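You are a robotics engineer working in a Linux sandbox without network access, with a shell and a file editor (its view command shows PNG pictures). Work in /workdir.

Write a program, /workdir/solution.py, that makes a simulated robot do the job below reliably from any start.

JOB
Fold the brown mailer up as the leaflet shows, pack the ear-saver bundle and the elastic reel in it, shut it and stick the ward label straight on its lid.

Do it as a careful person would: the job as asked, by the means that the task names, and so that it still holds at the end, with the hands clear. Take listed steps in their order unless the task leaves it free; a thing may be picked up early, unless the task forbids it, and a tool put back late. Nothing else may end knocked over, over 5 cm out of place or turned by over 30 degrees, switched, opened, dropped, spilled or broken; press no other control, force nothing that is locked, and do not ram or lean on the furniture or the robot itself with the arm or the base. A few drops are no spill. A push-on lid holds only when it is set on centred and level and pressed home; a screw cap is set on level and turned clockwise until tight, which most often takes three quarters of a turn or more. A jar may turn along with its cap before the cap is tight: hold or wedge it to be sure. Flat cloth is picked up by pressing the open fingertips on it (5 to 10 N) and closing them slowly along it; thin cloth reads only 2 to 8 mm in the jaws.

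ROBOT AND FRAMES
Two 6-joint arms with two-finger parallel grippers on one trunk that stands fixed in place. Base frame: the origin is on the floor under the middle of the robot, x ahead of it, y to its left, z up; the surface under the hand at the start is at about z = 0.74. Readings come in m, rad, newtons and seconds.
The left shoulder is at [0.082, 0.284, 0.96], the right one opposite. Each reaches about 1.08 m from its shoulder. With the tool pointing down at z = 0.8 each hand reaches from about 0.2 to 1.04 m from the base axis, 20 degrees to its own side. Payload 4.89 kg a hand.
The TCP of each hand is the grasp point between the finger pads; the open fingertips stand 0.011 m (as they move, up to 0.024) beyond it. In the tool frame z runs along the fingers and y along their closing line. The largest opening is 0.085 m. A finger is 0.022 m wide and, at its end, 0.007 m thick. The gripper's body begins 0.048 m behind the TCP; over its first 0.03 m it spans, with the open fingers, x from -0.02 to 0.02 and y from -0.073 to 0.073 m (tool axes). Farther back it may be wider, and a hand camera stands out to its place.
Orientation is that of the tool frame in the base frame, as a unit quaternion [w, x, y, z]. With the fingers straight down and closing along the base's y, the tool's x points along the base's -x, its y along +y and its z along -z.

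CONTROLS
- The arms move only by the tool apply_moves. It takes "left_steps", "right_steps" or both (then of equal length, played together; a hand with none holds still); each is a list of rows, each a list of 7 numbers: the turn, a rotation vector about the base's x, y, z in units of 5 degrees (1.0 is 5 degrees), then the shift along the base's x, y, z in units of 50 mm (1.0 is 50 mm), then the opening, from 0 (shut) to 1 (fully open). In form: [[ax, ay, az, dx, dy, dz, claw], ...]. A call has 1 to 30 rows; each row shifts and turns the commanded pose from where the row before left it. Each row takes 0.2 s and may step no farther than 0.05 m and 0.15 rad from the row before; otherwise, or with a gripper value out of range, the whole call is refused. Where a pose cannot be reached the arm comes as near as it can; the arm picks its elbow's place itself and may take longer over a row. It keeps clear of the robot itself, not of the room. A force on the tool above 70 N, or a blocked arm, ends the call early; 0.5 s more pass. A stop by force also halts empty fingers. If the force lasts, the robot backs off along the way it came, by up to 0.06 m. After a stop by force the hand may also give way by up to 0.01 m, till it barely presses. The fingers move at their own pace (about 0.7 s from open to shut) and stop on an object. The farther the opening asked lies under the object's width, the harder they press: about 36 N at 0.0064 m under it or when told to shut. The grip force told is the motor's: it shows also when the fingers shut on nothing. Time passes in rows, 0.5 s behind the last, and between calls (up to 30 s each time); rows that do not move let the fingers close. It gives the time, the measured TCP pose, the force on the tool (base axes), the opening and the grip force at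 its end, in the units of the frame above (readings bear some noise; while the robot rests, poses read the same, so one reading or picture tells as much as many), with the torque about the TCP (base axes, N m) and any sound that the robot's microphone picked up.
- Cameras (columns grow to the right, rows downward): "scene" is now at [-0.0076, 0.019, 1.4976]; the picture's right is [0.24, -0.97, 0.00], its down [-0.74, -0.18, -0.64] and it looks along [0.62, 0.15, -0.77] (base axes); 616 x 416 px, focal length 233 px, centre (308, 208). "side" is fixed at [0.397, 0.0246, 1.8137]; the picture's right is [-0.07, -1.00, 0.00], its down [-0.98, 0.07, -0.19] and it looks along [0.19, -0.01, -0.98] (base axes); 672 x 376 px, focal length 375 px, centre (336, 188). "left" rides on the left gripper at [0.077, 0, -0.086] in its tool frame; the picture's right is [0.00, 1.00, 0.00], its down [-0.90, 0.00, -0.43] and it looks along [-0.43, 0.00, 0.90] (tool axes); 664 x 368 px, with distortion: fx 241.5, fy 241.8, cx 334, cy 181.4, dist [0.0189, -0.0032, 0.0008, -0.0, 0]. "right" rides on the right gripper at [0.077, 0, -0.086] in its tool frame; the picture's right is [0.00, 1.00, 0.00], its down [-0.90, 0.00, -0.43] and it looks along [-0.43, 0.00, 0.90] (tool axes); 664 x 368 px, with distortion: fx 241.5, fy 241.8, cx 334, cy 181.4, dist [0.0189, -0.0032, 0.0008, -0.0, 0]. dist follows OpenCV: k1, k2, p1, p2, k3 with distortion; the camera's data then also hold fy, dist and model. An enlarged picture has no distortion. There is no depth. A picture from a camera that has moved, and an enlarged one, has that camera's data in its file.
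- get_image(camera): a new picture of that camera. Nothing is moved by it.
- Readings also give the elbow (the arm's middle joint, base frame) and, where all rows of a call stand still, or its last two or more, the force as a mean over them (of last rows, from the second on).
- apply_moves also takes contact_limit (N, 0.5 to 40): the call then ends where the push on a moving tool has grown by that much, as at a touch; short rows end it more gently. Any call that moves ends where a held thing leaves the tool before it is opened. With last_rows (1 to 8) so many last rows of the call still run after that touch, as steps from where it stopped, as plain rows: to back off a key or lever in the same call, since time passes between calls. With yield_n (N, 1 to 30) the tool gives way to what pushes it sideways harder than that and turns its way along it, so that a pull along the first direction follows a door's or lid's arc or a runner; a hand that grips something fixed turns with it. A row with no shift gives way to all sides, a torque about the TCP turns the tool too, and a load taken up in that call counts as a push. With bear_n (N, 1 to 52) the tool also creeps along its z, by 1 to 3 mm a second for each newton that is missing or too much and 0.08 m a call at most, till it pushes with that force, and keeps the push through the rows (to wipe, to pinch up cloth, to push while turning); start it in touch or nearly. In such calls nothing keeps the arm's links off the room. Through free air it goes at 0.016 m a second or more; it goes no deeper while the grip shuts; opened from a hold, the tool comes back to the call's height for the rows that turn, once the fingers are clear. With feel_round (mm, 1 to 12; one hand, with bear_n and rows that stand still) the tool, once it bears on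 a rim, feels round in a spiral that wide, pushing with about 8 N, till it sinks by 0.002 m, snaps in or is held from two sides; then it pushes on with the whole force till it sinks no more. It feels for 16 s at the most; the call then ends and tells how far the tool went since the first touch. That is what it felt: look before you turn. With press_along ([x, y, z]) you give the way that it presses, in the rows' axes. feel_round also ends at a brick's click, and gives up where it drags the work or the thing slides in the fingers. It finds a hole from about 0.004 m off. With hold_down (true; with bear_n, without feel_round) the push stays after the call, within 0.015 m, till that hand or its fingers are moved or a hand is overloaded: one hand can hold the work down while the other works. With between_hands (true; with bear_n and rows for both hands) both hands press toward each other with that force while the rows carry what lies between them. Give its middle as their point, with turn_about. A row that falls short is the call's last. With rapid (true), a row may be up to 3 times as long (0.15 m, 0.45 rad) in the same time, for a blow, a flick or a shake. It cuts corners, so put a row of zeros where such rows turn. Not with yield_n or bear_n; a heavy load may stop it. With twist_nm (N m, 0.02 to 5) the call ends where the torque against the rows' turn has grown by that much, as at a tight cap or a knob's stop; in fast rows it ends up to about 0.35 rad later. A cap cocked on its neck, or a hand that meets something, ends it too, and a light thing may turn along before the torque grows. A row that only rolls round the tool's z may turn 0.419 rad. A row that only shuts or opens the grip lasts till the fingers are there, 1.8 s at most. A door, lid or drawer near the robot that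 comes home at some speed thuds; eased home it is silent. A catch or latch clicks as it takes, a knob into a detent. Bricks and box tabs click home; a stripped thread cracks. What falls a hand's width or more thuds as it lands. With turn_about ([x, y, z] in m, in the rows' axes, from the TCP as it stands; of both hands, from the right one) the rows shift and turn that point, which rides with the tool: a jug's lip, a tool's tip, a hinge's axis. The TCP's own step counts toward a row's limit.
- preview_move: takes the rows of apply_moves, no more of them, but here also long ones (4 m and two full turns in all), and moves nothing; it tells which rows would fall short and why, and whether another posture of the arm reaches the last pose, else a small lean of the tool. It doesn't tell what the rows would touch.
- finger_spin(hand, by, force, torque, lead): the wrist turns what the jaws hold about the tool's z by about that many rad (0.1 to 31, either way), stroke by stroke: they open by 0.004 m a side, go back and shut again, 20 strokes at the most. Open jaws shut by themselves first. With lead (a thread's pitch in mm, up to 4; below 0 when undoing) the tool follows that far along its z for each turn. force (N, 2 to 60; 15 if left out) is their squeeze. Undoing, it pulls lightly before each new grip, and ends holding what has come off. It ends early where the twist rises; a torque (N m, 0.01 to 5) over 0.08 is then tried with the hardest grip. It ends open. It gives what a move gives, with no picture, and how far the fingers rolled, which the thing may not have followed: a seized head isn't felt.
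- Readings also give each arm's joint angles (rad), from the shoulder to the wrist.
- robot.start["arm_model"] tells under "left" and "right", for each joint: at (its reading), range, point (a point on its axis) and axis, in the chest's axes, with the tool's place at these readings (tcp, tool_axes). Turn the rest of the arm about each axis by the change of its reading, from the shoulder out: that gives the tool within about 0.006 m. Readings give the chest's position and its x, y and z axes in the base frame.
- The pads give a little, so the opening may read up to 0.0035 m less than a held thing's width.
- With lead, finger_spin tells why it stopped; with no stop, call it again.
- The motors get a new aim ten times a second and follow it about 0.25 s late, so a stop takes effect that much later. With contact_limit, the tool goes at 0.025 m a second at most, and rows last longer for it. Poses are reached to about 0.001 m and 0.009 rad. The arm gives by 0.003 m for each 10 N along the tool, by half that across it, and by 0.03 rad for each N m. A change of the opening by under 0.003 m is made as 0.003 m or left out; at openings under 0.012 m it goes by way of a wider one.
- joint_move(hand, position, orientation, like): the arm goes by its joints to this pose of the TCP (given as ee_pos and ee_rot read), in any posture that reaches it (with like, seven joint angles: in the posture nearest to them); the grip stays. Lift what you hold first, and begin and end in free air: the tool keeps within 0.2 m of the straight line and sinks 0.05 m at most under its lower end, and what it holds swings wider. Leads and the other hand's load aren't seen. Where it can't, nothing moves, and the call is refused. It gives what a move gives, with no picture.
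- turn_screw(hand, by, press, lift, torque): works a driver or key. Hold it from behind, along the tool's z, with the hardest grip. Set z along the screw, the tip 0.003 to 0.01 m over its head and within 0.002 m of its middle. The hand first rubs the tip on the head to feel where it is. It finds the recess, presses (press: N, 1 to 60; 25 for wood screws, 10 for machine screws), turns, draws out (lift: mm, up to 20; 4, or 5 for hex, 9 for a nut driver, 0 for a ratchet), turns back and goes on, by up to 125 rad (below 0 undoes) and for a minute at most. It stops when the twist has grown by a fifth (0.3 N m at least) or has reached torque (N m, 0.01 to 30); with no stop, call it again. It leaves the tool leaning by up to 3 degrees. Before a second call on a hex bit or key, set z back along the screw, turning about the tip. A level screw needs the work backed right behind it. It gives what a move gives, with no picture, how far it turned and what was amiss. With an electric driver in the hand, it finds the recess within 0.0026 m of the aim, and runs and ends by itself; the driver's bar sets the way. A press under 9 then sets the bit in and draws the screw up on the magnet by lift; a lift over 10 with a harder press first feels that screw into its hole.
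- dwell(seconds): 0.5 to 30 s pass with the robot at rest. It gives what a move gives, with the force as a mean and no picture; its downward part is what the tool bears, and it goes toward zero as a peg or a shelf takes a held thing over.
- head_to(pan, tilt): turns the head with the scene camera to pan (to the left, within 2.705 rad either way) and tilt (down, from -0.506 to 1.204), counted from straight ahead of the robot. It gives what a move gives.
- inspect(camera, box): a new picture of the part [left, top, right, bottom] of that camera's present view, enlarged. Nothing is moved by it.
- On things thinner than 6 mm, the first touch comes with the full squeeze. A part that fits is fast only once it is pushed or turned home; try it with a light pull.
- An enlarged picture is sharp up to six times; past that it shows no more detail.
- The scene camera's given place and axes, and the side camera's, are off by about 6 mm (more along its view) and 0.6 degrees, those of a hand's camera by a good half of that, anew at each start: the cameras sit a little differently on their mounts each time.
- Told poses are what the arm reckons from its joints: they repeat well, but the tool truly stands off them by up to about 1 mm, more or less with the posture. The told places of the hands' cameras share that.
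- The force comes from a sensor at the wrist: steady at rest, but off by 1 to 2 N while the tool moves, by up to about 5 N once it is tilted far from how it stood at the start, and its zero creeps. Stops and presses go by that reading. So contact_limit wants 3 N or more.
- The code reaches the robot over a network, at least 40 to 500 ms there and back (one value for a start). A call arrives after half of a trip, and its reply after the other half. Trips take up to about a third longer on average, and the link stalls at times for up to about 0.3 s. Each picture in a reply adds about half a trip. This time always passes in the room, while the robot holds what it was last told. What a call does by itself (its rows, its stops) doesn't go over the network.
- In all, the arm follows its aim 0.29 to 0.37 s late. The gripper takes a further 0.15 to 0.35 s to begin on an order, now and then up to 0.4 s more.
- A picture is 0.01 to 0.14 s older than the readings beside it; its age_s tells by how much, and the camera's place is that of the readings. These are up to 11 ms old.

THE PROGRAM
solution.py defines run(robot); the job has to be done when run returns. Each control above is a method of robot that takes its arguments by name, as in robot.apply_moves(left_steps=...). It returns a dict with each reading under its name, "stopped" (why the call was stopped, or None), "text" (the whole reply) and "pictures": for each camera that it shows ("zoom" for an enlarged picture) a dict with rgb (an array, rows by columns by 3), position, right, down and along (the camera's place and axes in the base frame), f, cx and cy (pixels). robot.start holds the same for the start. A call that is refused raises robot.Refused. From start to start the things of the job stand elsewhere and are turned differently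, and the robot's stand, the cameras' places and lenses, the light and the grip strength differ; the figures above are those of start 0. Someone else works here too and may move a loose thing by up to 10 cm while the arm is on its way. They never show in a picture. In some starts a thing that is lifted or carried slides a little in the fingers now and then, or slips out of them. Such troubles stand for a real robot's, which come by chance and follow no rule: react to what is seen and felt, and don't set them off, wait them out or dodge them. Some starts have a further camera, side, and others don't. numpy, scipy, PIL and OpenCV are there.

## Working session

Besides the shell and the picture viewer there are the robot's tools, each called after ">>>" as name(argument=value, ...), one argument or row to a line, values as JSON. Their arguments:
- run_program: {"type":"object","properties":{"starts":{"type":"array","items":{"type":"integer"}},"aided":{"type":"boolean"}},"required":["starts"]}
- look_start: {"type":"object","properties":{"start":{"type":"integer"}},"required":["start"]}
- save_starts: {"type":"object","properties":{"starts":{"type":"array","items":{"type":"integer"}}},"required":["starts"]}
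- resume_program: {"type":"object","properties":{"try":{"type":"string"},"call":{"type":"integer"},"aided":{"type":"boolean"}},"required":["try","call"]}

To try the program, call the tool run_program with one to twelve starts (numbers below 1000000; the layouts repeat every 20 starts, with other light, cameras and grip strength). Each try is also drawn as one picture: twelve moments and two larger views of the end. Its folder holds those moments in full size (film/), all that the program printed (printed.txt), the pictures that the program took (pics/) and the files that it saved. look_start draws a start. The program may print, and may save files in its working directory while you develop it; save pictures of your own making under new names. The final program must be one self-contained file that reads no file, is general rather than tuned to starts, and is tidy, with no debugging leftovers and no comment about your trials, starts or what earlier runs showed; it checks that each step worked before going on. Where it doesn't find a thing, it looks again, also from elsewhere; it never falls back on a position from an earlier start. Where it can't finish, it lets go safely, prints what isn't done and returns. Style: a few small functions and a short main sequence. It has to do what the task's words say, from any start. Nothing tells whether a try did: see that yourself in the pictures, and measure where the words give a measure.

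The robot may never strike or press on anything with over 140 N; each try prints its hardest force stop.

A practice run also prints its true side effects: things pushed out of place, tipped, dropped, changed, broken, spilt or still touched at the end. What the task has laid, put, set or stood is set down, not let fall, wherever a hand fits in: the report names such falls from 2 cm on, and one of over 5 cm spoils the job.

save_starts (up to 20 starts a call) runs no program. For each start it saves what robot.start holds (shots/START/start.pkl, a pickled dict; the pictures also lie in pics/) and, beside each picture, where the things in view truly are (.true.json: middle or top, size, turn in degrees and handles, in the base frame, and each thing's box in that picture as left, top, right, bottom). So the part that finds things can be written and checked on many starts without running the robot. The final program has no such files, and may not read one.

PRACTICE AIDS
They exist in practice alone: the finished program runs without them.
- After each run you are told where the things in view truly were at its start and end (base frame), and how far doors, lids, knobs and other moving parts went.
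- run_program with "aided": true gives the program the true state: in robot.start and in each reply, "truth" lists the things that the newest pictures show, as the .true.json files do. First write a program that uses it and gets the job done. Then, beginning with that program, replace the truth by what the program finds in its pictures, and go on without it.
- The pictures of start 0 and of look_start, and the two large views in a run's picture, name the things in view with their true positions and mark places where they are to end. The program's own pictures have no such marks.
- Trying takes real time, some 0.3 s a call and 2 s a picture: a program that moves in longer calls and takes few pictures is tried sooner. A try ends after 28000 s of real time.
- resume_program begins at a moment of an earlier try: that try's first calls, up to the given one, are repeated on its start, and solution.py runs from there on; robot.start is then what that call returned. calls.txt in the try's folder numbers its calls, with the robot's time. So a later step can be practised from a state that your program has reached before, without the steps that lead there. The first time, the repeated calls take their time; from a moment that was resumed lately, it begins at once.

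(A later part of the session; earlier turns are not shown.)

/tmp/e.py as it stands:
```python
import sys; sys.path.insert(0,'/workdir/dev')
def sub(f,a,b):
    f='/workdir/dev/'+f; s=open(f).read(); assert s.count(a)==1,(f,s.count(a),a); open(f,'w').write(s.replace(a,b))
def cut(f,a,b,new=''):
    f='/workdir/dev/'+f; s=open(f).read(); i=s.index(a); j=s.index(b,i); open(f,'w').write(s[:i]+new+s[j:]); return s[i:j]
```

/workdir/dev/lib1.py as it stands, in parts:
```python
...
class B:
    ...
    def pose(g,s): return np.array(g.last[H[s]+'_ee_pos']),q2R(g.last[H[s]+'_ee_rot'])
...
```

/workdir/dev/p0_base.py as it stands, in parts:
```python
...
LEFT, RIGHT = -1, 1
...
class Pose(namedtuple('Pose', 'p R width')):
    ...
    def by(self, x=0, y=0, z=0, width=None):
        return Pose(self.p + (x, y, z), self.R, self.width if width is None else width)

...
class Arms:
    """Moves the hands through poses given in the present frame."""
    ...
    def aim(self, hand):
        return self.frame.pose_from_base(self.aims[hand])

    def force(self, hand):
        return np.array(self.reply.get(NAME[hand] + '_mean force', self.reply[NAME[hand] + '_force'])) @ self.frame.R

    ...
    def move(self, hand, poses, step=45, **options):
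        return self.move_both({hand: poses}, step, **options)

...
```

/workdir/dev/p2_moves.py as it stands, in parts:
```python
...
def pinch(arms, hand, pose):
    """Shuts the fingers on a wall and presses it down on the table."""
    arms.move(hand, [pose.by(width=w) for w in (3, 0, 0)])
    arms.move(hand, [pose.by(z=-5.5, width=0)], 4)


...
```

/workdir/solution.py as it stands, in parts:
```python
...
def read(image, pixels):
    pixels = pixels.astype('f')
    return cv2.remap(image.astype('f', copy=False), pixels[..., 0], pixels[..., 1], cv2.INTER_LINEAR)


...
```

>>> resume_program(
  try="079_start2012",
  call=121,
  aided=true,
)

```text
start 2012: the program ran to its end; ended at 392 s after 24 calls; force stops 0; side effects: sp mailer front is still touched; sp mailer left inner is still touched; picture: runs/081_start2012/film.png
truly, at the start (base frame, m): brown mailer middle [0.424, -0.432, 0.741], turned -103.0 degrees; ear-saver bundle middle [0.333, -0.112, 0.749], turned 51.0 degrees; brown mailer inside top [0.428, -0.433, 0.743], turned -103.0 degrees; elastic reel middle [0.635, -0.163, 0.749], turned -76.0 degrees; ward label middle [0.466, -0.745, 0.815], turned -76.0 degrees; label feeder middle [0.512, -0.734, 0.777], turned -76.0 degrees; brown mailer right lid wing middle [0.568, -0.584, 0.741], turned to 0.0 degrees (shut 90.0, open 0.0); brown mailer right back ear middle [0.48, -0.574, 0.741], turned to 0.0 degrees (shut 90.0, open 0.0); brown mailer lid middle [0.594, -0.472, 0.741], turned to -0.0 degrees (shut 90.0, open 0.0); brown mailer back wall middle [0.51, -0.452, 0.741], turned to -0.0 degrees (shut 90.0, open 0.0); brown mailer right outer wall middle [0.393, -0.564, 0.741], turned to -0.0 degrees (shut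 90.0, open 0.0); brown mailer right wall top middle [0.385, -0.598, 0.741], turned to 0.0 degrees (shut 90.0, open 0.0); brown mailer right inner wall middle [0.378, -0.631, 0.741], turned to 0.0 degrees (shut 90.0, open 0.0); brown mailer tuck flap middle [0.674, -0.49, 0.741], turned to -0.0 degrees (shut 90.0, open 0.0); brown mailer right front ear middle [0.311, -0.534, 0.741], turned to -0.0 degrees (shut 90.0, open 0.0); brown mailer left lid wing middle [0.62, -0.36, 0.741], turned to 0.0 degrees (shut 90.0, open 0.0)
truly, at the end (base frame, m): brown mailer middle [0.508, -0.211, 0.741], turned -95.0 degrees; ear-saver bundle middle [0.333, -0.112, 0.749], turned 51.0 degrees; brown mailer inside top [0.512, -0.212, 0.743], turned -95.0 degrees; elastic reel middle [0.635, -0.163, 0.749], turned -76.0 degrees; ward label middle [0.466, -0.745, 0.815], turned -76.0 degrees; brown mailer left inner wall middle [0.519, -0.104, 0.841], turned to 6.6 degrees (shut 90.0, open 0.0); brown mailer front wall middle [0.452, -0.206, 0.773], turned to 89.5 degrees (shut 90.0, open 0.0); brown mailer left wall top middle [0.519, -0.097, 0.807], turned to 16.1 degrees (shut 90.0, open 0.0); brown mailer left lid wing middle [0.588, -0.103, 0.859], turned to 0.1 degrees (shut 90.0, open 0.0); brown mailer right front ear middle [0.44, -0.33, 0.772], turned to -0.2 degrees (shut 90.0, open 0.0); brown mailer left outer wall middle [0.519, -0.103, 0.773], turned to 79.5 degrees (shut 90.0, open 0.0); brown mailer left back ear middle [0.553, -0.114, 0.774], turned to 87.6 degrees (shut 90.0, open 0.0); brown mailer left front ear middle [0.486, -0.108, 0.772], turned to 88.7 degrees (shut 90.0, open 0.0); brown mailer right outer wall middle [0.496, -0.346, 0.742], turned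 to 0.2 degrees (shut 90.0, open 0.0); brown mailer back wall middle [0.568, -0.217, 0.773], turned to 83.6 degrees (shut 90.0, open 0.0); brown mailer lid middle [0.577, -0.218, 0.859], turned to 0.2 degrees (shut 90.0, open 0.0)
truly, parts that move: brown mailer right lid wing turns from 90 (shut) to 0 (open) degrees: 0 at the start, 0 to 0.6 on the way, 0.6 at the end; brown mailer right back ear turns from 90 (shut) to 0 (open) degrees: 0 at the start, -35.8 to 0 on the way, -28.6 at the end; brown mailer lid turns from 90 (shut) to 0 (open) degrees: -0 at the start, -0 to 0.2 on the way, 0.2 at the end; brown mailer back wall turns from 90 (shut) to 0 (open) degrees: -0 at the start, -0 to 89.5 on the way, 83.6 at the end; brown mailer right outer wall turns from 90 (shut) to 0 (open) degrees: -0 at the start, -0 to 0.2 on the way, 0.2 at the end; brown mailer right wall top turns from 90 (shut) to 0 (open) degrees: 0 at the start, 0 to 0 on the way, 0 at the end; brown mailer right inner wall turns from 90 (shut) to 0 (open) degrees: 0 at the start, 0 to 0 on the way, 0 at the end; brown mailer tuck flap turns from 90 (shut) to 0 (open) degrees: -0 at the start, -0 to -0 on the way, -0 at the end
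start [ 499. -206.  -97.] 0 bw=90 fw=89 lfe=75 tips [-204.  -52.  220.] [ 41. -58.  28.] w 3.3 g 2 F [ 0. -0. -1.] [-1. -1. -0.]
free [ 507. -208.  -95.] 0 bw=90 fw=89 lbe=65 lfe=75 tips [-207.  -53.  220.] [196. -75. 220.] w 85.0 g 0 F [-1.  0. -2.] [0. 1. 0.]
pinched [ 510. -210.  -95.] 0 bw=88 fw=89 lbe=64 lfe=75 tips [-209.  -56.  220.] [ 44. -57.  30.] w 2.9 g 18 F [-1. -0. -2.] [1. 1. 6.]
e [ 509. -210.  -95.] 0 bw=88 fw=89 lbe=64 lfe=75 tips [-118.  123.   16.] [ 44. -57.  30.] w 3.3 g 18 F [ 1.  0. -1.] [0. 1. 5.]
e [ 509. -210.  -95.] 0 bw=85 fw=90 lbe=157 lfe=75 tips [-75.  35.  16.] [ 43. -57.  30.] w 2.9 g 18 F [-1. -0. -2.] [ 2. -0.  5.]
e [ 509. -210.  -95.] 0 bw=84 fw=90 lbe=80 lfe=75 tips [-154.   25.   56.] [ 43. -57.  30.] w 2.9 g 18 F [ 1. -0. -1.] [ 3. -1.  6.]
ears [ 509. -210.  -95.] 0 bw=84 fw=90 lbe=80 lfe=75 tips [-200.  -59.  221.] [ 43. -57.  30.] w 2.9 g 18 F [-0.  0. -1.] [ 1. -0.  5.]
raised [ 508. -211.  -95.] 0 bw=84 fw=90 lbe=88 lfe=89 liw=7 low=80 lwt=16 tips [-111.    1.  113.] [ 43. -57.  29.] w 3.3 g 18 F [-0. -0. -1.] [ 1. -1.  4.]
```

```bash
cd /workdir; cat > /tmp/exp.py <<'EOF'

def run(robot):
    arms=Arms(robot); h=RIGHT
    arms.aims[h]=arms.aims[h]._replace(width=0); pose=arms.aim(h).by(z=3)
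    V=dict(old=(3,0,0),direct=(0,0,0),nine=(9,0,0)); res={k:[] for k in V}
    for rep in range(6):
        for k,ws in V.items():
            arms.move(h,[pose.by(width=18)]*2)
            arms.move(h,[pose.by(width=w) for w in ws]); a=arms.reply['right_grasp_force']
            arms.move(h,[pose.by(z=-5.5,width=0)],4)
            res[k].append('%.0f>%.0f/%.0f'%(a,arms.reply['right_grasp_force'],arms.force(h)[2]))
    for k in V: print(k,*res[k])
EOF
cat dev/p0_base.py dev/p1_view.py dev/p2_moves.py /tmp/exp.py > solution.py; python -m py_compile solution.py
```

```text
(no output)
```

>>> resume_program(
  try="079_start2012",
  call=121,
  aided=true,
)

```text
start 2012: the program ran to its end; ended at 475 s after 54 calls; force stops 0; side effects: sp mailer front is still touched; picture: runs/082_start2012/film.png
truly, at the start (base frame, m): brown mailer middle [0.424, -0.432, 0.741], turned -103.0 degrees; ear-saver bundle middle [0.333, -0.112, 0.749], turned 51.0 degrees; brown mailer inside top [0.428, -0.433, 0.743], turned -103.0 degrees; elastic reel middle [0.635, -0.163, 0.749], turned -76.0 degrees; ward label middle [0.466, -0.745, 0.815], turned -76.0 degrees; label feeder middle [0.512, -0.734, 0.777], turned -76.0 degrees; brown mailer right lid wing middle [0.568, -0.584, 0.741], turned to 0.0 degrees (shut 90.0, open 0.0); brown mailer right back ear middle [0.48, -0.574, 0.741], turned to 0.0 degrees (shut 90.0, open 0.0); brown mailer lid middle [0.594, -0.472, 0.741], turned to -0.0 degrees (shut 90.0, open 0.0); brown mailer back wall middle [0.51, -0.452, 0.741], turned to -0.0 degrees (shut 90.0, open 0.0); brown mailer right outer wall middle [0.393, -0.564, 0.741], turned to -0.0 degrees (shut 90.0, open 0.0); brown mailer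 right wall top middle [0.385, -0.598, 0.741], turned to 0.0 degrees (shut 90.0, open 0.0); brown mailer right inner wall middle [0.378, -0.631, 0.741], turned to 0.0 degrees (shut 90.0, open 0.0); brown mailer tuck flap middle [0.674, -0.49, 0.741], turned to -0.0 degrees (shut 90.0, open 0.0); brown mailer right front ear middle [0.311, -0.534, 0.741], turned to -0.0 degrees (shut 90.0, open 0.0); brown mailer left lid wing middle [0.62, -0.36, 0.741], turned to 0.0 degrees (shut 90.0, open 0.0)
truly, at the end (base frame, m): brown mailer middle [0.497, -0.223, 0.741], turned -97.0 degrees; ear-saver bundle middle [0.333, -0.112, 0.749], turned 51.0 degrees; brown mailer inside top [0.5, -0.223, 0.743], turned -97.0 degrees; elastic reel middle [0.635, -0.163, 0.749], turned -76.0 degrees; ward label middle [0.466, -0.745, 0.815], turned -76.0 degrees; brown mailer front wall middle [0.44, -0.215, 0.773], turned to 89.7 degrees (shut 90.0, open 0.0); brown mailer right front ear middle [0.424, -0.339, 0.772], turned to -0.2 degrees (shut 90.0, open 0.0); brown mailer back wall middle [0.556, -0.23, 0.773], turned to 83.8 degrees (shut 90.0, open 0.0); brown mailer right outer wall middle [0.479, -0.357, 0.742], turned to 0.0 degrees (shut 90.0, open 0.0); brown mailer left front ear middle [0.478, -0.113, 0.772], turned to 75.0 degrees (shut 90.0, open 0.0); brown mailer lid middle [0.565, -0.231, 0.859], turned to -0.1 degrees (shut 90.0, open 0.0); brown mailer right back ear middle [0.555, -0.351, 0.77], turned to -35.6 degrees (shut 90.0, open 0.0); brown mailer right lid wing middle [0.55, -0.346, 0.859], turned to 0.5 degrees (shut 90.0, open 0.0); brown mailer left back ear middle [0.548, -0.117, 0.774], turned to 64.2 degrees (shut 90.0, open 0.0); brown mailer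 left outer wall middle [0.514, -0.089, 0.742], turned to 0.1 degrees (shut 90.0, open 0.0); brown mailer right inner wall middle [0.471, -0.425, 0.742], turned to -0.0 degrees (shut 90.0, open 0.0)
truly, parts that move: brown mailer right lid wing turns from 90 (shut) to 0 (open) degrees: 0 at the start, 0 to 0.6 on the way, 0.5 at the end; brown mailer right back ear turns from 90 (shut) to 0 (open) degrees: 0 at the start, -35.8 to 0 on the way, -35.6 at the end; brown mailer lid turns from 90 (shut) to 0 (open) degrees: -0 at the start, -0.1 to 0.1 on the way, -0.1 at the end; brown mailer back wall turns from 90 (shut) to 0 (open) degrees: -0 at the start, -0 to 89.5 on the way, 83.8 at the end; brown mailer right outer wall turns from 90 (shut) to 0 (open) degrees: -0 at the start, -0 to -0 on the way, 0 at the end; brown mailer right wall top turns from 90 (shut) to 0 (open) degrees: 0 at the start, 0 to 0 on the way, -0 at the end; brown mailer right inner wall turns from 90 (shut) to 0 (open) degrees: 0 at the start, 0 to 0 on the way, -0 at the end; brown mailer tuck flap turns from 90 (shut) to 0 (open) degrees: -0 at the start, -0 to -0 on the way, -0 at the end
old 5>18/5 5>18/2 5>5/4 5>5/6 5>4/6 5>5/6
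direct 18>19/17 18>18/16 18>18/5 18>18/6 18>18/8 18>18/6
nine 12>12/16 14>13/16 12>12/12 14>13/8 14>14/11 13>13/8
```

```bash
cd /workdir; python - <<'EOF'
exec(open('/tmp/e.py').read())
sub('p2_moves.py',"arms.move(hand, [pose.by(width=w) for w in (3, 0, 0)])","arms.move(hand, [pose.by(width=0)] * 3)")
EOF
dev/mkf; cp solution.py dev/final_v3.py; diff dev/final_v2.py solution.py
```

```text
602c602
<     arms.move(hand, [pose.by(width=w) for w in (3, 0, 0)])
---
>     arms.move(hand, [pose.by(width=0)] * 3)
```

>>> run_program(
  starts=[2032,2046,2021,2022,2024,2025,2029,2030,2034,2037],
)

```text
start 2032: the program ran to its end; ended at 748 s after 289 calls; force stops 0; side effects: none; picture: runs/083_start2032/film.png
truly, at the start (base frame, m): brown mailer middle [0.424, -0.432, 0.741], turned -103.0 degrees; ear-saver bundle middle [0.333, -0.112, 0.749], turned 51.0 degrees; brown mailer inside top [0.428, -0.433, 0.743], turned -103.0 degrees; elastic reel middle [0.635, -0.163, 0.749], turned -76.0 degrees; ward label middle [0.466, -0.745, 0.815], turned -76.0 degrees; brown mailer right back ear middle [0.48, -0.574, 0.741], turned to 0.0 degrees (shut 90.0, open 0.0); brown mailer left inner wall middle [0.47, -0.233, 0.741], turned to 0.0 degrees (shut 90.0, open 0.0); label feeder middle [0.512, -0.734, 0.777], turned -76.0 degrees; brown mailer right outer wall middle [0.393, -0.564, 0.741], turned to -0.0 degrees (shut 90.0, open 0.0); brown mailer right wall top middle [0.385, -0.598, 0.741], turned to 0.0 degrees (shut 90.0, open 0.0); brown mailer right inner wall middle [0.378, -0.631, 0.741], turned to 0.0 degrees (shut 90.0, open 0.0); brown mailer right lid wing middle [0.568, -0.584, 0.741], turned to 0.0 degrees (shut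 90.0, open 0.0); brown mailer left wall top middle [0.462, -0.267, 0.741], turned to 0.0 degrees (shut 90.0, open 0.0); brown mailer back wall middle [0.51, -0.452, 0.741], turned to -0.0 degrees (shut 90.0, open 0.0); brown mailer right front ear middle [0.311, -0.534, 0.741], turned to -0.0 degrees (shut 90.0, open 0.0); brown mailer lid middle [0.594, -0.472, 0.741], turned to -0.0 degrees (shut 90.0, open 0.0)
truly, at the end (base frame, m): brown mailer middle [0.587, -0.152, 0.741], turned -101.0 degrees; ear-saver bundle middle [0.561, -0.144, 0.752], turned 79.0 degrees; brown mailer inside top [0.591, -0.152, 0.743], turned -101.0 degrees; elastic reel middle [0.605, -0.155, 0.752], turned -55.0 degrees; ward label middle [0.579, -0.17, 0.804], turned -101.0 degrees; brown mailer left wall top middle [0.606, -0.053, 0.804], turned to 92.6 degrees (shut 90.0, open 0.0); brown mailer right wall top middle [0.567, -0.25, 0.804], turned to 92.9 degrees (shut 90.0, open 0.0); brown mailer left front ear middle [0.575, -0.047, 0.772], turned to 89.5 degrees (shut 90.0, open 0.0); brown mailer left outer wall middle [0.607, -0.05, 0.773], turned to 89.6 degrees (shut 90.0, open 0.0); brown mailer right outer wall middle [0.566, -0.253, 0.773], turned to 89.6 degrees (shut 90.0, open 0.0); brown mailer left lid wing middle [0.605, -0.067, 0.78], turned to 103.2 degrees (shut 90.0, open 0.0); brown mailer left inner wall middle [0.606, -0.057, 0.773], turned to 86.8 degrees (shut 90.0, open 0.0); brown mailer right lid wing middle [0.571, -0.237, 0.78], turned to 103.2 degrees (shut 90.0, open 0.0); brown mailer right inner wall middle [0.568, -0.246, 0.773], turned to 86.4 degrees (shut 90.0, open 0.0); brown mailer left back ear middle [0.637, -0.06, 0.771], turned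 to 89.5 degrees (shut 90.0, open 0.0); brown mailer lid middle [0.587, -0.152, 0.802], turned to 91.5 degrees (shut 90.0, open 0.0)
truly, parts that move: brown mailer right back ear turns from 90 (shut) to 0 (open) degrees: 0 at the start, -63.2 to 154.2 on the way, 89.5 at the end; brown mailer left inner wall turns from 90 (shut) to 0 (open) degrees: 0 at the start, 0 to 98.3 on the way, 86.8 at the end; brown mailer right outer wall turns from 90 (shut) to 0 (open) degrees: -0 at the start, -0 to 90.4 on the way, 89.6 at the end; brown mailer right wall top turns from 90 (shut) to 0 (open) degrees: 0 at the start, 0 to 98.3 on the way, 92.9 at the end; brown mailer right inner wall turns from 90 (shut) to 0 (open) degrees: 0 at the start, 0 to 98.9 on the way, 86.4 at the end; brown mailer right lid wing turns from 90 (shut) to 0 (open) degrees: 0 at the start, 0 to 172 on the way, 103.2 at the end; brown mailer left wall top turns from 90 (shut) to 0 (open) degrees: 0 at the start, -0.9 to 98.3 on the way, 92.6 at the end; brown mailer back wall turns from 90 (shut) to 0 (open) degrees: -0 at the start, -0.1 to 157.7 on the way, 90.9 at the end
Done: finding the things.
Done: folding front and back wall.
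Done: folding the side walls.
Done: packing.
Done: shutting the lid.
Done: sticking the label on.
The mailer is folded, packed, shut and labelled.

start 2046: the program ran to its end; ended at 836 s after 316 calls; force stops 0; side effects: none; picture: runs/083_start2046/film.png
truly, at the start (base frame, m): brown mailer middle [0.487, -0.344, 0.741], turned -83.0 degrees; ear-saver bundle middle [0.702, -0.015, 0.749], turned -1.0 degrees; brown mailer inside top [0.491, -0.343, 0.743], turned -83.0 degrees; elastic reel middle [0.577, -0.093, 0.749], turned 73.0 degrees; ward label middle [0.565, -0.657, 0.815], turned -111.0 degrees; brown mailer left inner wall middle [0.463, -0.141, 0.741], turned to 0.0 degrees (shut 90.0, open 0.0); brown mailer left wall top middle [0.467, -0.175, 0.741], turned to 0.0 degrees (shut 90.0, open 0.0); brown mailer left back ear middle [0.558, -0.209, 0.741], turned to 0.0 degrees (shut 90.0, open 0.0); brown mailer left outer wall middle [0.471, -0.21, 0.741], turned to -0.0 degrees (shut 90.0, open 0.0); brown mailer left lid wing middle [0.647, -0.208, 0.741], turned to 0.0 degrees (shut 90.0, open 0.0); brown mailer right front ear middle [0.416, -0.478, 0.741], turned to -0.0 degrees (shut 90.0, open 0.0); brown mailer right outer wall middle [0.504, -0.478, 0.741], turned to -0.0 degrees (shut 90.0, open 0.0); brown mailer right wall top middle [0.508, -0.512, 0.741], turned to 0.0 degrees (shut 90.0, open 0.0); brown mailer right inner wall middle [0.512, -0.546, 0.741], turned to 0.0 degrees (shut 90.0, open 0.0); brown mailer front wall middle [0.4, -0.354, 0.741], turned to 0.0 degrees (shut 90.0, open 0.0); brown mailer left front ear middle [0.386, -0.23, 0.741], turned to -0.0 degrees (shut 90.0, open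 0.0)
truly, at the end (base frame, m): brown mailer middle [0.516, -0.189, 0.741], turned -119.0 degrees; ear-saver bundle middle [0.493, -0.176, 0.752], turned -119.0 degrees; brown mailer inside top [0.519, -0.191, 0.743], turned -119.0 degrees; elastic reel middle [0.533, -0.199, 0.752], turned 10.0 degrees; ward label middle [0.503, -0.206, 0.804], turned -119.0 degrees; brown mailer left wall top middle [0.564, -0.101, 0.804], turned to 93.2 degrees (shut 90.0, open 0.0); brown mailer right wall top middle [0.467, -0.277, 0.804], turned to 92.0 degrees (shut 90.0, open 0.0); brown mailer left front ear middle [0.536, -0.086, 0.772], turned to 89.5 degrees (shut 90.0, open 0.0); brown mailer right front ear middle [0.44, -0.261, 0.772], turned to 89.5 degrees (shut 90.0, open 0.0); brown mailer left outer wall middle [0.566, -0.098, 0.773], turned to 89.6 degrees (shut 90.0, open 0.0); brown mailer right outer wall middle [0.466, -0.28, 0.773], turned to 89.6 degrees (shut 90.0, open 0.0); brown mailer left lid wing middle [0.559, -0.114, 0.78], turned to 103.2 degrees (shut 90.0, open 0.0); brown mailer left inner wall middle [0.562, -0.105, 0.773], turned to 86.1 degrees (shut 90.0, open 0.0); brown mailer right lid wing middle [0.475, -0.266, 0.78], turned to 103.2 degrees (shut 90.0, open 0.0); brown mailer right inner wall middle [0.469, -0.273, 0.773], turned to 87.4 degrees (shut 90.0, open 0.0); brown mailer left back ear middle [0.591, -0.116, 0.771], turned to 89.5 degrees (shut 90.0, open 0.0)
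truly, parts that move: brown mailer left inner wall turns from 90 (shut) to 0 (open) degrees: 0 at the start, 0 to 102 on the way, 86.1 at the end; brown mailer left wall top turns from 90 (shut) to 0 (open) degrees: 0 at the start, -0.9 to 99.5 on the way, 93.2 at the end; brown mailer left back ear turns from 90 (shut) to 0 (open) degrees: 0 at the start, -63.2 to 156.6 on the way, 89.5 at the end; brown mailer left outer wall turns from 90 (shut) to 0 (open) degrees: -0 at the start, -0.1 to 90.4 on the way, 89.6 at the end; brown mailer left lid wing turns from 90 (shut) to 0 (open) degrees: 0 at the start, 0 to 172 on the way, 103.2 at the end; brown mailer right front ear turns from 90 (shut) to 0 (open) degrees: -0 at the start, -0.4 to 161.4 on the way, 89.5 at the end; brown mailer right outer wall turns from 90 (shut) to 0 (open) degrees: -0 at the start, -0 to 90.4 on the way, 89.6 at the end; brown mailer right wall top turns from 90 (shut) to 0 (open) degrees: 0 at the start, 0 to 96.6 on the way, 92 at the end
Done: finding the things.
Done: folding front and back wall.
Done: folding the side walls.
Done: packing.
Done: shutting the lid.
Done: sticking the label on.
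The mailer is folded, packed, shut and labelled.

start 2021: the program ran to its end; ended at 767 s after 318 calls; force stops 0; side effects: none; picture: runs/083_start2021/film.png
truly, at the start (base frame, m): brown mailer middle [0.606, -0.133, 0.741], turned -45.0 degrees; ear-saver bundle middle [0.463, 0.136, 0.749], turned -53.0 degrees; brown mailer inside top [0.609, -0.13, 0.743], turned -45.0 degrees; elastic reel middle [0.637, 0.224, 0.749], turned 166.0 degrees; ward label middle [0.874, -0.199, 0.815], turned -75.0 degrees; brown mailer right inner wall middle [0.75, -0.278, 0.741], turned to 0.0 degrees (shut 90.0, open 0.0); brown mailer right front ear middle [0.633, -0.283, 0.741], turned to -0.0 degrees (shut 90.0, open 0.0); brown mailer right wall top middle [0.726, -0.254, 0.741], turned to 0.0 degrees (shut 90.0, open 0.0); brown mailer left lid wing middle [0.649, 0.072, 0.741], turned to 0.0 degrees (shut 90.0, open 0.0); brown mailer left back ear middle [0.58, 0.016, 0.741], turned to 0.0 degrees (shut 90.0, open 0.0); brown mailer right outer wall middle [0.702, -0.229, 0.741], turned to -0.0 degrees (shut 90.0, open 0.0); brown mailer left inner wall middle [0.463, 0.012, 0.741], turned to 0.0 degrees (shut 90.0, open 0.0); brown mailer left wall top middle [0.487, -0.013, 0.741], turned to 0.0 degrees (shut 90.0, open 0.0); brown mailer left outer wall middle [0.511, -0.037, 0.741], turned to -0.0 degrees (shut 90.0, open 0.0); brown mailer right back ear middle [0.756, -0.161, 0.741], turned to 0.0 degrees (shut 90.0, open 0.0); brown mailer front wall middle [0.544, -0.195, 0.741], turned to 0.0 degrees (shut 90.0, open 0.0)
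truly, at the end (base frame, m): brown mailer middle [0.623, -0.138, 0.741], turned -74.0 degrees; ear-saver bundle middle [0.595, -0.144, 0.752], turned -77.0 degrees; brown mailer inside top [0.627, -0.137, 0.743], turned -74.0 degrees; elastic reel middle [0.639, -0.134, 0.752], turned -180.0 degrees; ward label middle [0.625, -0.159, 0.804], turned -74.0 degrees; brown mailer left wall top middle [0.596, -0.042, 0.805], turned to 89.0 degrees (shut 90.0, open 0.0); brown mailer right wall top middle [0.651, -0.235, 0.804], turned to 93.3 degrees (shut 90.0, open 0.0); brown mailer left front ear middle [0.566, -0.05, 0.772], turned to 89.5 degrees (shut 90.0, open 0.0); brown mailer right front ear middle [0.62, -0.243, 0.772], turned to 89.5 degrees (shut 90.0, open 0.0); brown mailer left outer wall middle [0.596, -0.039, 0.773], turned to 89.6 degrees (shut 90.0, open 0.0); brown mailer right outer wall middle [0.651, -0.238, 0.773], turned to 89.6 degrees (shut 90.0, open 0.0); brown mailer left lid wing middle [0.601, -0.055, 0.78], turned to 103.2 degrees (shut 90.0, open 0.0); brown mailer left inner wall middle [0.597, -0.046, 0.774], turned to 90.3 degrees (shut 90.0, open 0.0); brown mailer right lid wing middle [0.648, -0.221, 0.78], turned to 103.2 degrees (shut 90.0, open 0.0); brown mailer right inner wall middle [0.649, -0.231, 0.773], turned to 86.0 degrees (shut 90.0, open 0.0); brown mailer left back ear middle [0.626, -0.034, 0.771], turned to 89.5 degrees (shut 90.0, open 0.0)
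truly, parts that move: brown mailer right inner wall turns from 90 (shut) to 0 (open) degrees: 0 at the start, 0 to 109.4 on the way, 86 at the end; brown mailer right front ear turns from 90 (shut) to 0 (open) degrees: -0 at the start, -0 to 163.1 on the way, 89.5 at the end; brown mailer right wall top turns from 90 (shut) to 0 (open) degrees: 0 at the start, -1 to 98.6 on the way, 93.3 at the end; brown mailer left lid wing turns from 90 (shut) to 0 (open) degrees: 0 at the start, 0 to 172 on the way, 103.2 at the end; brown mailer left back ear turns from 90 (shut) to 0 (open) degrees: 0 at the start, -62 to 148.5 on the way, 89.5 at the end; brown mailer right outer wall turns from 90 (shut) to 0 (open) degrees: -0 at the start, -0 to 90.4 on the way, 89.6 at the end; brown mailer left inner wall turns from 90 (shut) to 0 (open) degrees: 0 at the start, 0 to 102.1 on the way, 90.3 at the end; brown mailer left wall top turns from 90 (shut) to 0 (open) degrees: 0 at the start, 0 to 94.1 on the way, 89 at the end
Done: finding the things.
Done: folding front and back wall.
Done: folding the side walls.
Done: packing.
Done: shutting the lid.
Done: sticking the label on.
The mailer is folded, packed, shut and labelled.

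start 2022: the program ran to its end; ended at 641 s after 263 calls; force stops 0; side effects: none; picture: runs/083_start2022/film.png
truly, at the start (base frame, m): brown mailer middle [0.617, -0.036, 0.741], turned 25.0 degrees; ear-saver bundle middle [0.781, 0.238, 0.749], turned 101.0 degrees; brown mailer inside top [0.616, -0.032, 0.743], turned 25.0 degrees; elastic reel middle [0.634, 0.296, 0.749], turned -39.0 degrees; ward label middle [0.732, -0.345, 0.815], turned -116.0 degrees; brown mailer tuck flap middle [0.51, 0.198, 0.741], turned to -0.0 degrees (shut 90.0, open 0.0); brown mailer lid middle [0.545, 0.123, 0.741], turned to -0.0 degrees (shut 90.0, open 0.0); brown mailer right lid wing middle [0.649, 0.171, 0.741], turned to 0.0 degrees (shut 90.0, open 0.0); brown mailer left lid wing middle [0.44, 0.075, 0.741], turned to 0.0 degrees (shut 90.0, open 0.0); brown mailer back wall middle [0.581, 0.044, 0.741], turned to -0.0 degrees (shut 90.0, open 0.0); brown mailer left front ear middle [0.54, -0.167, 0.741], turned to -0.0 degrees (shut 90.0, open 0.0); brown mailer right back ear middle [0.695, 0.095, 0.741], turned to 0.0 degrees (shut 90.0, open 0.0); brown mailer left outer wall middle [0.495, -0.092, 0.741], turned to -0.0 degrees (shut 90.0, open 0.0); brown mailer left back ear middle [0.468, -0.009, 0.741], turned to 0.0 degrees (shut 90.0, open 0.0); brown mailer left wall top middle [0.463, -0.107, 0.741], turned to -0.0 degrees (shut 90.0, open 0.0); brown mailer left inner wall middle [0.432, -0.121, 0.741], turned to -0.0 degrees (shut 90.0, open 0.0)
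truly, at the end (base frame, m): brown mailer middle [0.544, -0.036, 0.741], turned -88.0 degrees; ear-saver bundle middle [0.519, -0.037, 0.752], turned 92.0 degrees; brown mailer inside top [0.548, -0.036, 0.743], turned -88.0 degrees; elastic reel middle [0.565, -0.036, 0.752], turned -37.0 degrees; ward label middle [0.541, -0.057, 0.804], turned -88.0 degrees; brown mailer left wall top middle [0.54, 0.064, 0.804], turned to 92.0 degrees (shut 90.0, open 0.0); brown mailer right wall top middle [0.549, -0.136, 0.804], turned to 94.3 degrees (shut 90.0, open 0.0); brown mailer left front ear middle [0.508, 0.062, 0.772], turned to 89.5 degrees (shut 90.0, open 0.0); brown mailer right front ear middle [0.517, -0.138, 0.772], turned to 89.5 degrees (shut 90.0, open 0.0); brown mailer left outer wall middle [0.54, 0.067, 0.773], turned to 89.6 degrees (shut 90.0, open 0.0); brown mailer right outer wall middle [0.549, -0.14, 0.773], turned to 89.6 degrees (shut 90.0, open 0.0); brown mailer left lid wing middle [0.542, 0.05, 0.78], turned to 103.2 degrees (shut 90.0, open 0.0); brown mailer left inner wall middle [0.54, 0.06, 0.773], turned to 87.3 degrees (shut 90.0, open 0.0); brown mailer right lid wing middle [0.549, -0.123, 0.78], turned to 103.2 degrees (shut 90.0, open 0.0); brown mailer right inner wall middle [0.549, -0.133, 0.773], turned to 85.1 degrees (shut 90.0, open 0.0); brown mailer left back ear middle [0.571, 0.065, 0.771], turned to 89.5 degrees (shut 90.0, open 0.0)
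truly, parts that move: brown mailer tuck flap turns from 90 (shut) to 0 (open) degrees: -0 at the start, -0 to 112.9 on the way, 88.1 at the end; brown mailer lid turns from 90 (shut) to 0 (open) degrees: -0 at the start, -1.2 to 91.5 on the way, 91.5 at the end; brown mailer right lid wing turns from 90 (shut) to 0 (open) degrees: 0 at the start, -0.1 to 172 on the way, 103.2 at the end; brown mailer left lid wing turns from 90 (shut) to 0 (open) degrees: 0 at the start, -0.1 to 172 on the way, 103.2 at the end; brown mailer back wall turns from 90 (shut) to 0 (open) degrees: -0 at the start, -0.1 to 155.4 on the way, 90.9 at the end; brown mailer left front ear turns from 90 (shut) to 0 (open) degrees: -0 at the start, -0.2 to 159.9 on the way, 89.5 at the end; brown mailer right back ear turns from 90 (shut) to 0 (open) degrees: 0 at the start, -56.5 to 157.5 on the way, 89.5 at the end; brown mailer left outer wall turns from 90 (shut) to 0 (open) degrees: -0 at the start, -0 to 90.4 on the way, 89.6 at the end
Done: finding the things.
Done: folding front and back wall.
Done: folding the side walls.
Done: packing.
Done: shutting the lid.
Done: sticking the label on.
The mailer is folded, packed, shut and labelled.

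start 2024: the program ran to its end; ended at 738 s after 286 calls; force stops 0; side effects: none; picture: runs/083_start2024/film.png
truly, at the start (base frame, m): brown mailer middle [0.655, 0.111, 0.741], turned -67.0 degrees; ear-saver bundle middle [0.416, 0.267, 0.749], turned -156.0 degrees; brown mailer inside top [0.659, 0.113, 0.743], turned -67.0 degrees; elastic reel middle [0.516, 0.423, 0.749], turned -49.0 degrees; ward label middle [0.894, -0.134, 0.815], turned -76.0 degrees; brown mailer right front ear middle [0.623, -0.038, 0.741], turned to -0.0 degrees (shut 90.0, open 0.0); brown mailer left inner wall middle [0.577, 0.3, 0.741], turned to 0.0 degrees (shut 90.0, open 0.0); brown mailer right wall top middle [0.72, -0.046, 0.741], turned to 0.0 degrees (shut 90.0, open 0.0); brown mailer right inner wall middle [0.733, -0.077, 0.741], turned to 0.0 degrees (shut 90.0, open 0.0); brown mailer right outer wall middle [0.707, -0.014, 0.741], turned to -0.0 degrees (shut 90.0, open 0.0); brown mailer front wall middle [0.574, 0.077, 0.741], turned to 0.0 degrees (shut 90.0, open 0.0); brown mailer left wall top middle [0.59, 0.268, 0.741], turned to 0.0 degrees (shut 90.0, open 0.0); brown mailer left outer wall middle [0.603, 0.236, 0.741], turned to -0.0 degrees (shut 90.0, open 0.0); brown mailer left back ear middle [0.687, 0.26, 0.741], turned to 0.0 degrees (shut 90.0, open 0.0); brown mailer left front ear middle [0.527, 0.193, 0.741], turned to -0.0 degrees (shut 90.0, open 0.0); brown mailer right back ear middle [0.783, 0.029, 0.741], turned to 0.0 degrees (shut 90.0, open 0.0)
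truly, at the end (base frame, m): brown mailer middle [0.658, 0.001, 0.741], turned -78.0 degrees; ear-saver bundle middle [0.633, -0.003, 0.752], turned 102.0 degrees; brown mailer inside top [0.662, 0.002, 0.743], turned -78.0 degrees; elastic reel middle [0.679, 0.004, 0.752], turned -70.0 degrees; ward label middle [0.661, -0.019, 0.804], turned -78.0 degrees; brown mailer left wall top middle [0.637, 0.099, 0.804], turned to 92.3 degrees (shut 90.0, open 0.0); brown mailer right wall top middle [0.68, -0.097, 0.804], turned to 94.3 degrees (shut 90.0, open 0.0); brown mailer left front ear middle [0.606, 0.092, 0.772], turned to 89.5 degrees (shut 90.0, open 0.0); brown mailer right front ear middle [0.649, -0.104, 0.772], turned to 89.5 degrees (shut 90.0, open 0.0); brown mailer left outer wall middle [0.636, 0.102, 0.773], turned to 89.6 degrees (shut 90.0, open 0.0); brown mailer right outer wall middle [0.68, -0.1, 0.773], turned to 89.6 degrees (shut 90.0, open 0.0); brown mailer left lid wing middle [0.641, 0.086, 0.78], turned to 103.2 degrees (shut 90.0, open 0.0); brown mailer left inner wall middle [0.638, 0.095, 0.773], turned to 87.1 degrees (shut 90.0, open 0.0); brown mailer right lid wing middle [0.678, -0.083, 0.78], turned to 103.2 degrees (shut 90.0, open 0.0); brown mailer right inner wall middle [0.679, -0.093, 0.773], turned to 85.1 degrees (shut 90.0, open 0.0); brown mailer left back ear middle [0.667, 0.105, 0.771], turned to 89.5 degrees (shut 90.0, open 0.0)
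truly, parts that move: brown mailer right front ear turns from 90 (shut) to 0 (open) degrees: -0 at the start, -2.1 to 159.9 on the way, 89.5 at the end; brown mailer left inner wall turns from 90 (shut) to 0 (open) degrees: 0 at the start, 0 to 90.8 on the way, 87.1 at the end; brown mailer right wall top turns from 90 (shut) to 0 (open) degrees: 0 at the start, 0 to 98.8 on the way, 94.3 at the end; brown mailer right inner wall turns from 90 (shut) to 0 (open) degrees: 0 at the start, 0 to 96.1 on the way, 85.1 at the end; brown mailer right outer wall turns from 90 (shut) to 0 (open) degrees: -0 at the start, -0 to 90.4 on the way, 89.6 at the end; brown mailer front wall turns from 90 (shut) to 0 (open) degrees: 0 at the start, -0.4 to 135.9 on the way, 89.4 at the end; brown mailer left wall top turns from 90 (shut) to 0 (open) degrees: 0 at the start, -1 to 98.5 on the way, 92.3 at the end; brown mailer left outer wall turns from 90 (shut) to 0 (open) degrees: -0 at the start, -0.1 to 90.5 on the way, 89.6 at the end
Done: finding the things.
Done: folding front and back wall.
Done: folding the side walls.
Done: packing.
Done: shutting the lid.
Done: sticking the label on.
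The mailer is folded, packed, shut and labelled.

start 2025: the program ran to its end; ended at 657 s after 281 calls; force stops 0; side effects: none; picture: runs/083_start2025/film.png
truly, at the start (base frame, m): brown mailer middle [0.598, -0.018, 0.741], turned -62.0 degrees; ear-saver bundle middle [0.405, 0.177, 0.749], turned -76.0 degrees; brown mailer inside top [0.602, -0.016, 0.743], turned -62.0 degrees; elastic reel middle [0.499, 0.27, 0.749], turned 144.0 degrees; ward label middle [0.895, -0.205, 0.815], turned -66.0 degrees; brown mailer left inner wall middle [0.502, 0.162, 0.741], turned to 0.0 degrees (shut 90.0, open 0.0); brown mailer right inner wall middle [0.694, -0.198, 0.741], turned to 0.0 degrees (shut 90.0, open 0.0); brown mailer right wall top middle [0.678, -0.168, 0.741], turned to 0.0 degrees (shut 90.0, open 0.0); brown mailer left wall top middle [0.519, 0.132, 0.741], turned to 0.0 degrees (shut 90.0, open 0.0); brown mailer right front ear middle [0.581, -0.169, 0.741], turned to -0.0 degrees (shut 90.0, open 0.0); brown mailer right outer wall middle [0.662, -0.137, 0.741], turned to -0.0 degrees (shut 90.0, open 0.0); brown mailer left back ear middle [0.616, 0.133, 0.741], turned to 0.0 degrees (shut 90.0, open 0.0); brown mailer left outer wall middle [0.535, 0.101, 0.741], turned to -0.0 degrees (shut 90.0, open 0.0); brown mailer left lid wing middle [0.699, 0.166, 0.741], turned to 0.0 degrees (shut 90.0, open 0.0); brown mailer right back ear middle [0.734, -0.088, 0.741], turned to 0.0 degrees (shut 90.0, open 0.0); small stock carton middle [0.7, 0.544, 0.785], turned -45.0 degrees
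truly, at the end (base frame, m): brown mailer middle [0.65, -0.105, 0.741], turned -69.0 degrees; ear-saver bundle middle [0.625, -0.113, 0.752], turned -69.0 degrees; brown mailer inside top [0.654, -0.104, 0.743], turned -69.0 degrees; elastic reel middle [0.668, -0.1, 0.752], turned 162.0 degrees; ward label middle [0.653, -0.126, 0.804], turned -69.0 degrees; brown mailer left wall top middle [0.614, -0.012, 0.804], turned to 92.5 degrees (shut 90.0, open 0.0); brown mailer right wall top middle [0.686, -0.199, 0.804], turned to 93.3 degrees (shut 90.0, open 0.0); brown mailer left front ear middle [0.584, -0.023, 0.772], turned to 89.5 degrees (shut 90.0, open 0.0); brown mailer right front ear middle [0.657, -0.21, 0.772], turned to 89.5 degrees (shut 90.0, open 0.0); brown mailer left outer wall middle [0.613, -0.009, 0.773], turned to 89.6 degrees (shut 90.0, open 0.0); brown mailer right outer wall middle [0.688, -0.202, 0.773], turned to 89.6 degrees (shut 90.0, open 0.0); brown mailer left lid wing middle [0.62, -0.024, 0.78], turned to 103.2 degrees (shut 90.0, open 0.0); brown mailer left inner wall middle [0.615, -0.015, 0.773], turned to 86.9 degrees (shut 90.0, open 0.0); brown mailer right lid wing middle [0.683, -0.185, 0.78], turned to 103.2 degrees (shut 90.0, open 0.0); brown mailer right inner wall middle [0.685, -0.195, 0.773], turned to 86.0 degrees (shut 90.0, open 0.0); brown mailer left back ear middle [0.643, -0.001, 0.771], turned to 89.5 degrees (shut 90.0, open 0.0)
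truly, parts that move: brown mailer left inner wall turns from 90 (shut) to 0 (open) degrees: 0 at the start, 0 to 99.9 on the way, 86.9 at the end; brown mailer right inner wall turns from 90 (shut) to 0 (open) degrees: 0 at the start, 0 to 100.7 on the way, 86 at the end; brown mailer right wall top turns from 90 (shut) to 0 (open) degrees: 0 at the start, 0 to 98.8 on the way, 93.3 at the end; brown mailer left wall top turns from 90 (shut) to 0 (open) degrees: 0 at the start, -1 to 95.3 on the way, 92.5 at the end; brown mailer right front ear turns from 90 (shut) to 0 (open) degrees: -0 at the start, -1.4 to 162.7 on the way, 89.5 at the end; brown mailer right outer wall turns from 90 (shut) to 0 (open) degrees: -0 at the start, -0 to 90.4 on the way, 89.6 at the end; brown mailer left back ear turns from 90 (shut) to 0 (open) degrees: 0 at the start, -63.8 to 147.6 on the way, 89.5 at the end; brown mailer left outer wall turns from 90 (shut) to 0 (open) degrees: -0 at the start, -0 to 90.4 on the way, 89.6 at the end
Done: finding the things.
Done: folding front and back wall.
Done: folding the side walls.
Done: packing.
Done: shutting the lid.
Done: sticking the label on.
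The mailer is folded, packed, shut and labelled.

start 2029: the program ran to its end; ended at 758 s after 292 calls; force stops 0; side effects: none; picture: runs/083_start2029/film.png
truly, at the start (base frame, m): brown mailer middle [0.737, 0.005, 0.741], turned -57.0 degrees; ear-saver bundle middle [0.705, 0.285, 0.749], turned 14.0 degrees; brown mailer inside top [0.74, 0.008, 0.743], turned -57.0 degrees; elastic reel middle [0.579, 0.333, 0.749], turned -4.0 degrees; ward label middle [0.976, -0.243, 0.815], turned -31.0 degrees; brown mailer right front ear middle [0.733, -0.147, 0.741], turned to -0.0 degrees (shut 90.0, open 0.0); brown mailer left inner wall middle [0.626, 0.176, 0.741], turned to 0.0 degrees (shut 90.0, open 0.0); brown mailer left wall top middle [0.644, 0.148, 0.741], turned to 0.0 degrees (shut 90.0, open 0.0); brown mailer left back ear middle [0.741, 0.157, 0.741], turned to 0.0 degrees (shut 90.0, open 0.0); brown mailer front wall middle [0.664, -0.043, 0.741], turned to 0.0 degrees (shut 90.0, open 0.0); brown mailer left outer wall middle [0.663, 0.118, 0.741], turned to -0.0 degrees (shut 90.0, open 0.0); brown mailer left lid wing middle [0.82, 0.198, 0.741], turned to 0.0 degrees (shut 90.0, open 0.0); brown mailer right outer wall middle [0.811, -0.108, 0.741], turned to -0.0 degrees (shut 90.0, open 0.0); brown mailer right wall top middle [0.83, -0.137, 0.741], turned to 0.0 degrees (shut 90.0, open 0.0); brown mailer right inner wall middle [0.849, -0.165, 0.741], turned to 0.0 degrees (shut 90.0, open 0.0); brown mailer left front ear middle [0.596, 0.063, 0.741], turned to -0.0 degrees (shut 90.0, open 0.0)
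truly, at the end (base frame, m): brown mailer middle [0.687, -0.036, 0.741], turned -74.0 degrees; ear-saver bundle middle [0.661, -0.04, 0.752], turned -75.0 degrees; brown mailer inside top [0.691, -0.035, 0.743], turned -74.0 degrees; elastic reel middle [0.708, -0.03, 0.752], turned 9.0 degrees; ward label middle [0.689, -0.055, 0.804], turned -74.0 degrees; brown mailer right wall top middle [0.714, -0.132, 0.805], turned to 88.5 degrees (shut 90.0, open 0.0); brown mailer left wall top middle [0.66, 0.061, 0.804], turned to 92.1 degrees (shut 90.0, open 0.0); brown mailer right front ear middle [0.683, -0.141, 0.772], turned to 89.5 degrees (shut 90.0, open 0.0); brown mailer left front ear middle [0.629, 0.052, 0.772], turned to 89.5 degrees (shut 90.0, open 0.0); brown mailer right outer wall middle [0.714, -0.135, 0.773], turned to 89.6 degrees (shut 90.0, open 0.0); brown mailer left outer wall middle [0.659, 0.064, 0.773], turned to 89.6 degrees (shut 90.0, open 0.0); brown mailer right lid wing middle [0.711, -0.119, 0.78], turned to 103.2 degrees (shut 90.0, open 0.0); brown mailer right inner wall middle [0.712, -0.129, 0.774], turned to 90.9 degrees (shut 90.0, open 0.0); brown mailer left lid wing middle [0.665, 0.048, 0.78], turned to 103.2 degrees (shut 90.0, open 0.0); brown mailer left inner wall middle [0.661, 0.057, 0.773], turned to 87.3 degrees (shut 90.0, open 0.0); brown mailer right back ear middle [0.743, -0.124, 0.771], turned to 89.5 degrees (shut 90.0, open 0.0)
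truly, parts that move: brown mailer right front ear turns from 90 (shut) to 0 (open) degrees: -0 at the start, -0.2 to 160.8 on the way, 89.5 at the end; brown mailer left inner wall turns from 90 (shut) to 0 (open) degrees: 0 at the start, 0 to 100.7 on the way, 87.3 at the end; brown mailer left wall top turns from 90 (shut) to 0 (open) degrees: 0 at the start, -0.8 to 96.5 on the way, 92.1 at the end; brown mailer left back ear turns from 90 (shut) to 0 (open) degrees: 0 at the start, -62.7 to 151.5 on the way, 89.5 at the end; brown mailer front wall turns from 90 (shut) to 0 (open) degrees: 0 at the start, -0.3 to 134.1 on the way, 89.4 at the end; brown mailer left outer wall turns from 90 (shut) to 0 (open) degrees: -0 at the start, -0.1 to 90.4 on the way, 89.6 at the end; brown mailer left lid wing turns from 90 (shut) to 0 (open) degrees: 0 at the start, -0.1 to 172 on the way, 103.2 at the end; brown mailer right outer wall turns from 90 (shut) to 0 (open) degrees: -0 at the start, -0 to 90.4 on the way, 89.6 at the end
Done: finding the things.
Done: folding front and back wall.
Done: folding the side walls.
Done: packing.
Done: shutting the lid.
Done: sticking the label on.
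The mailer is folded, packed, shut and labelled.

start 2030: the program ran to its end; ended at 648 s after 286 calls; force stops 0; side effects: none; picture: runs/083_start2030/film.png
truly, at the start (base frame, m): brown mailer middle [0.573, -0.02, 0.741], turned -17.0 degrees; ear-saver bundle middle [0.369, 0.138, 0.749], turned 25.0 degrees; brown mailer inside top [0.574, -0.017, 0.743], turned -17.0 degrees; elastic reel middle [0.434, 0.276, 0.749], turned 69.0 degrees; ward label middle [0.901, -0.295, 0.815], turned -30.0 degrees; brown mailer tuck flap middle [0.649, 0.226, 0.741], turned to -0.0 degrees (shut 90.0, open 0.0); brown mailer lid middle [0.624, 0.146, 0.741], turned to -0.0 degrees (shut 90.0, open 0.0); brown mailer left lid wing middle [0.514, 0.181, 0.741], turned to 0.0 degrees (shut 90.0, open 0.0); small stock carton middle [0.7, 0.474, 0.785], turned -45.0 degrees; brown mailer right lid wing middle [0.735, 0.113, 0.741], turned to 0.0 degrees (shut 90.0, open 0.0); brown mailer back wall middle [0.599, 0.064, 0.741], turned to -0.0 degrees (shut 90.0, open 0.0); brown mailer left back ear middle [0.479, 0.099, 0.741], turned to 0.0 degrees (shut 90.0, open 0.0); brown mailer right front ear middle [0.667, -0.14, 0.741], turned to -0.0 degrees (shut 90.0, open 0.0); brown mailer right back ear middle [0.718, 0.026, 0.741], turned to 0.0 degrees (shut 90.0, open 0.0); label feeder middle [0.925, -0.253, 0.777], turned -30.0 degrees; leaflet middle [0.954, 0.183, 0.873], turned -45.0 degrees
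truly, at the end (base frame, m): brown mailer middle [0.599, -0.119, 0.741], turned -75.0 degrees; ear-saver bundle middle [0.573, -0.124, 0.752], turned -75.0 degrees; brown mailer inside top [0.603, -0.118, 0.743], turned -75.0 degrees; elastic reel middle [0.62, -0.113, 0.752], turned 150.0 degrees; ward label middle [0.602, -0.14, 0.804], turned -75.0 degrees; brown mailer left wall top middle [0.573, -0.022, 0.804], turned to 91.8 degrees (shut 90.0, open 0.0); brown mailer right wall top middle [0.624, -0.216, 0.804], turned to 93.7 degrees (shut 90.0, open 0.0); brown mailer left front ear middle [0.542, -0.03, 0.772], turned to 89.5 degrees (shut 90.0, open 0.0); brown mailer right front ear middle [0.594, -0.224, 0.772], turned to 89.5 degrees (shut 90.0, open 0.0); brown mailer left outer wall middle [0.572, -0.019, 0.773], turned to 89.6 degrees (shut 90.0, open 0.0); brown mailer right outer wall middle [0.625, -0.219, 0.773], turned to 89.6 degrees (shut 90.0, open 0.0); brown mailer left lid wing middle [0.578, -0.035, 0.78], turned to 103.2 degrees (shut 90.0, open 0.0); brown mailer left inner wall middle [0.574, -0.026, 0.773], turned to 87.5 degrees (shut 90.0, open 0.0); brown mailer right lid wing middle [0.622, -0.203, 0.78], turned to 103.2 degrees (shut 90.0, open 0.0); brown mailer right inner wall middle [0.623, -0.212, 0.773], turned to 85.6 degrees (shut 90.0, open 0.0); brown mailer left back ear middle [0.603, -0.014, 0.771], turned to 89.5 degrees (shut 90.0, open 0.0)
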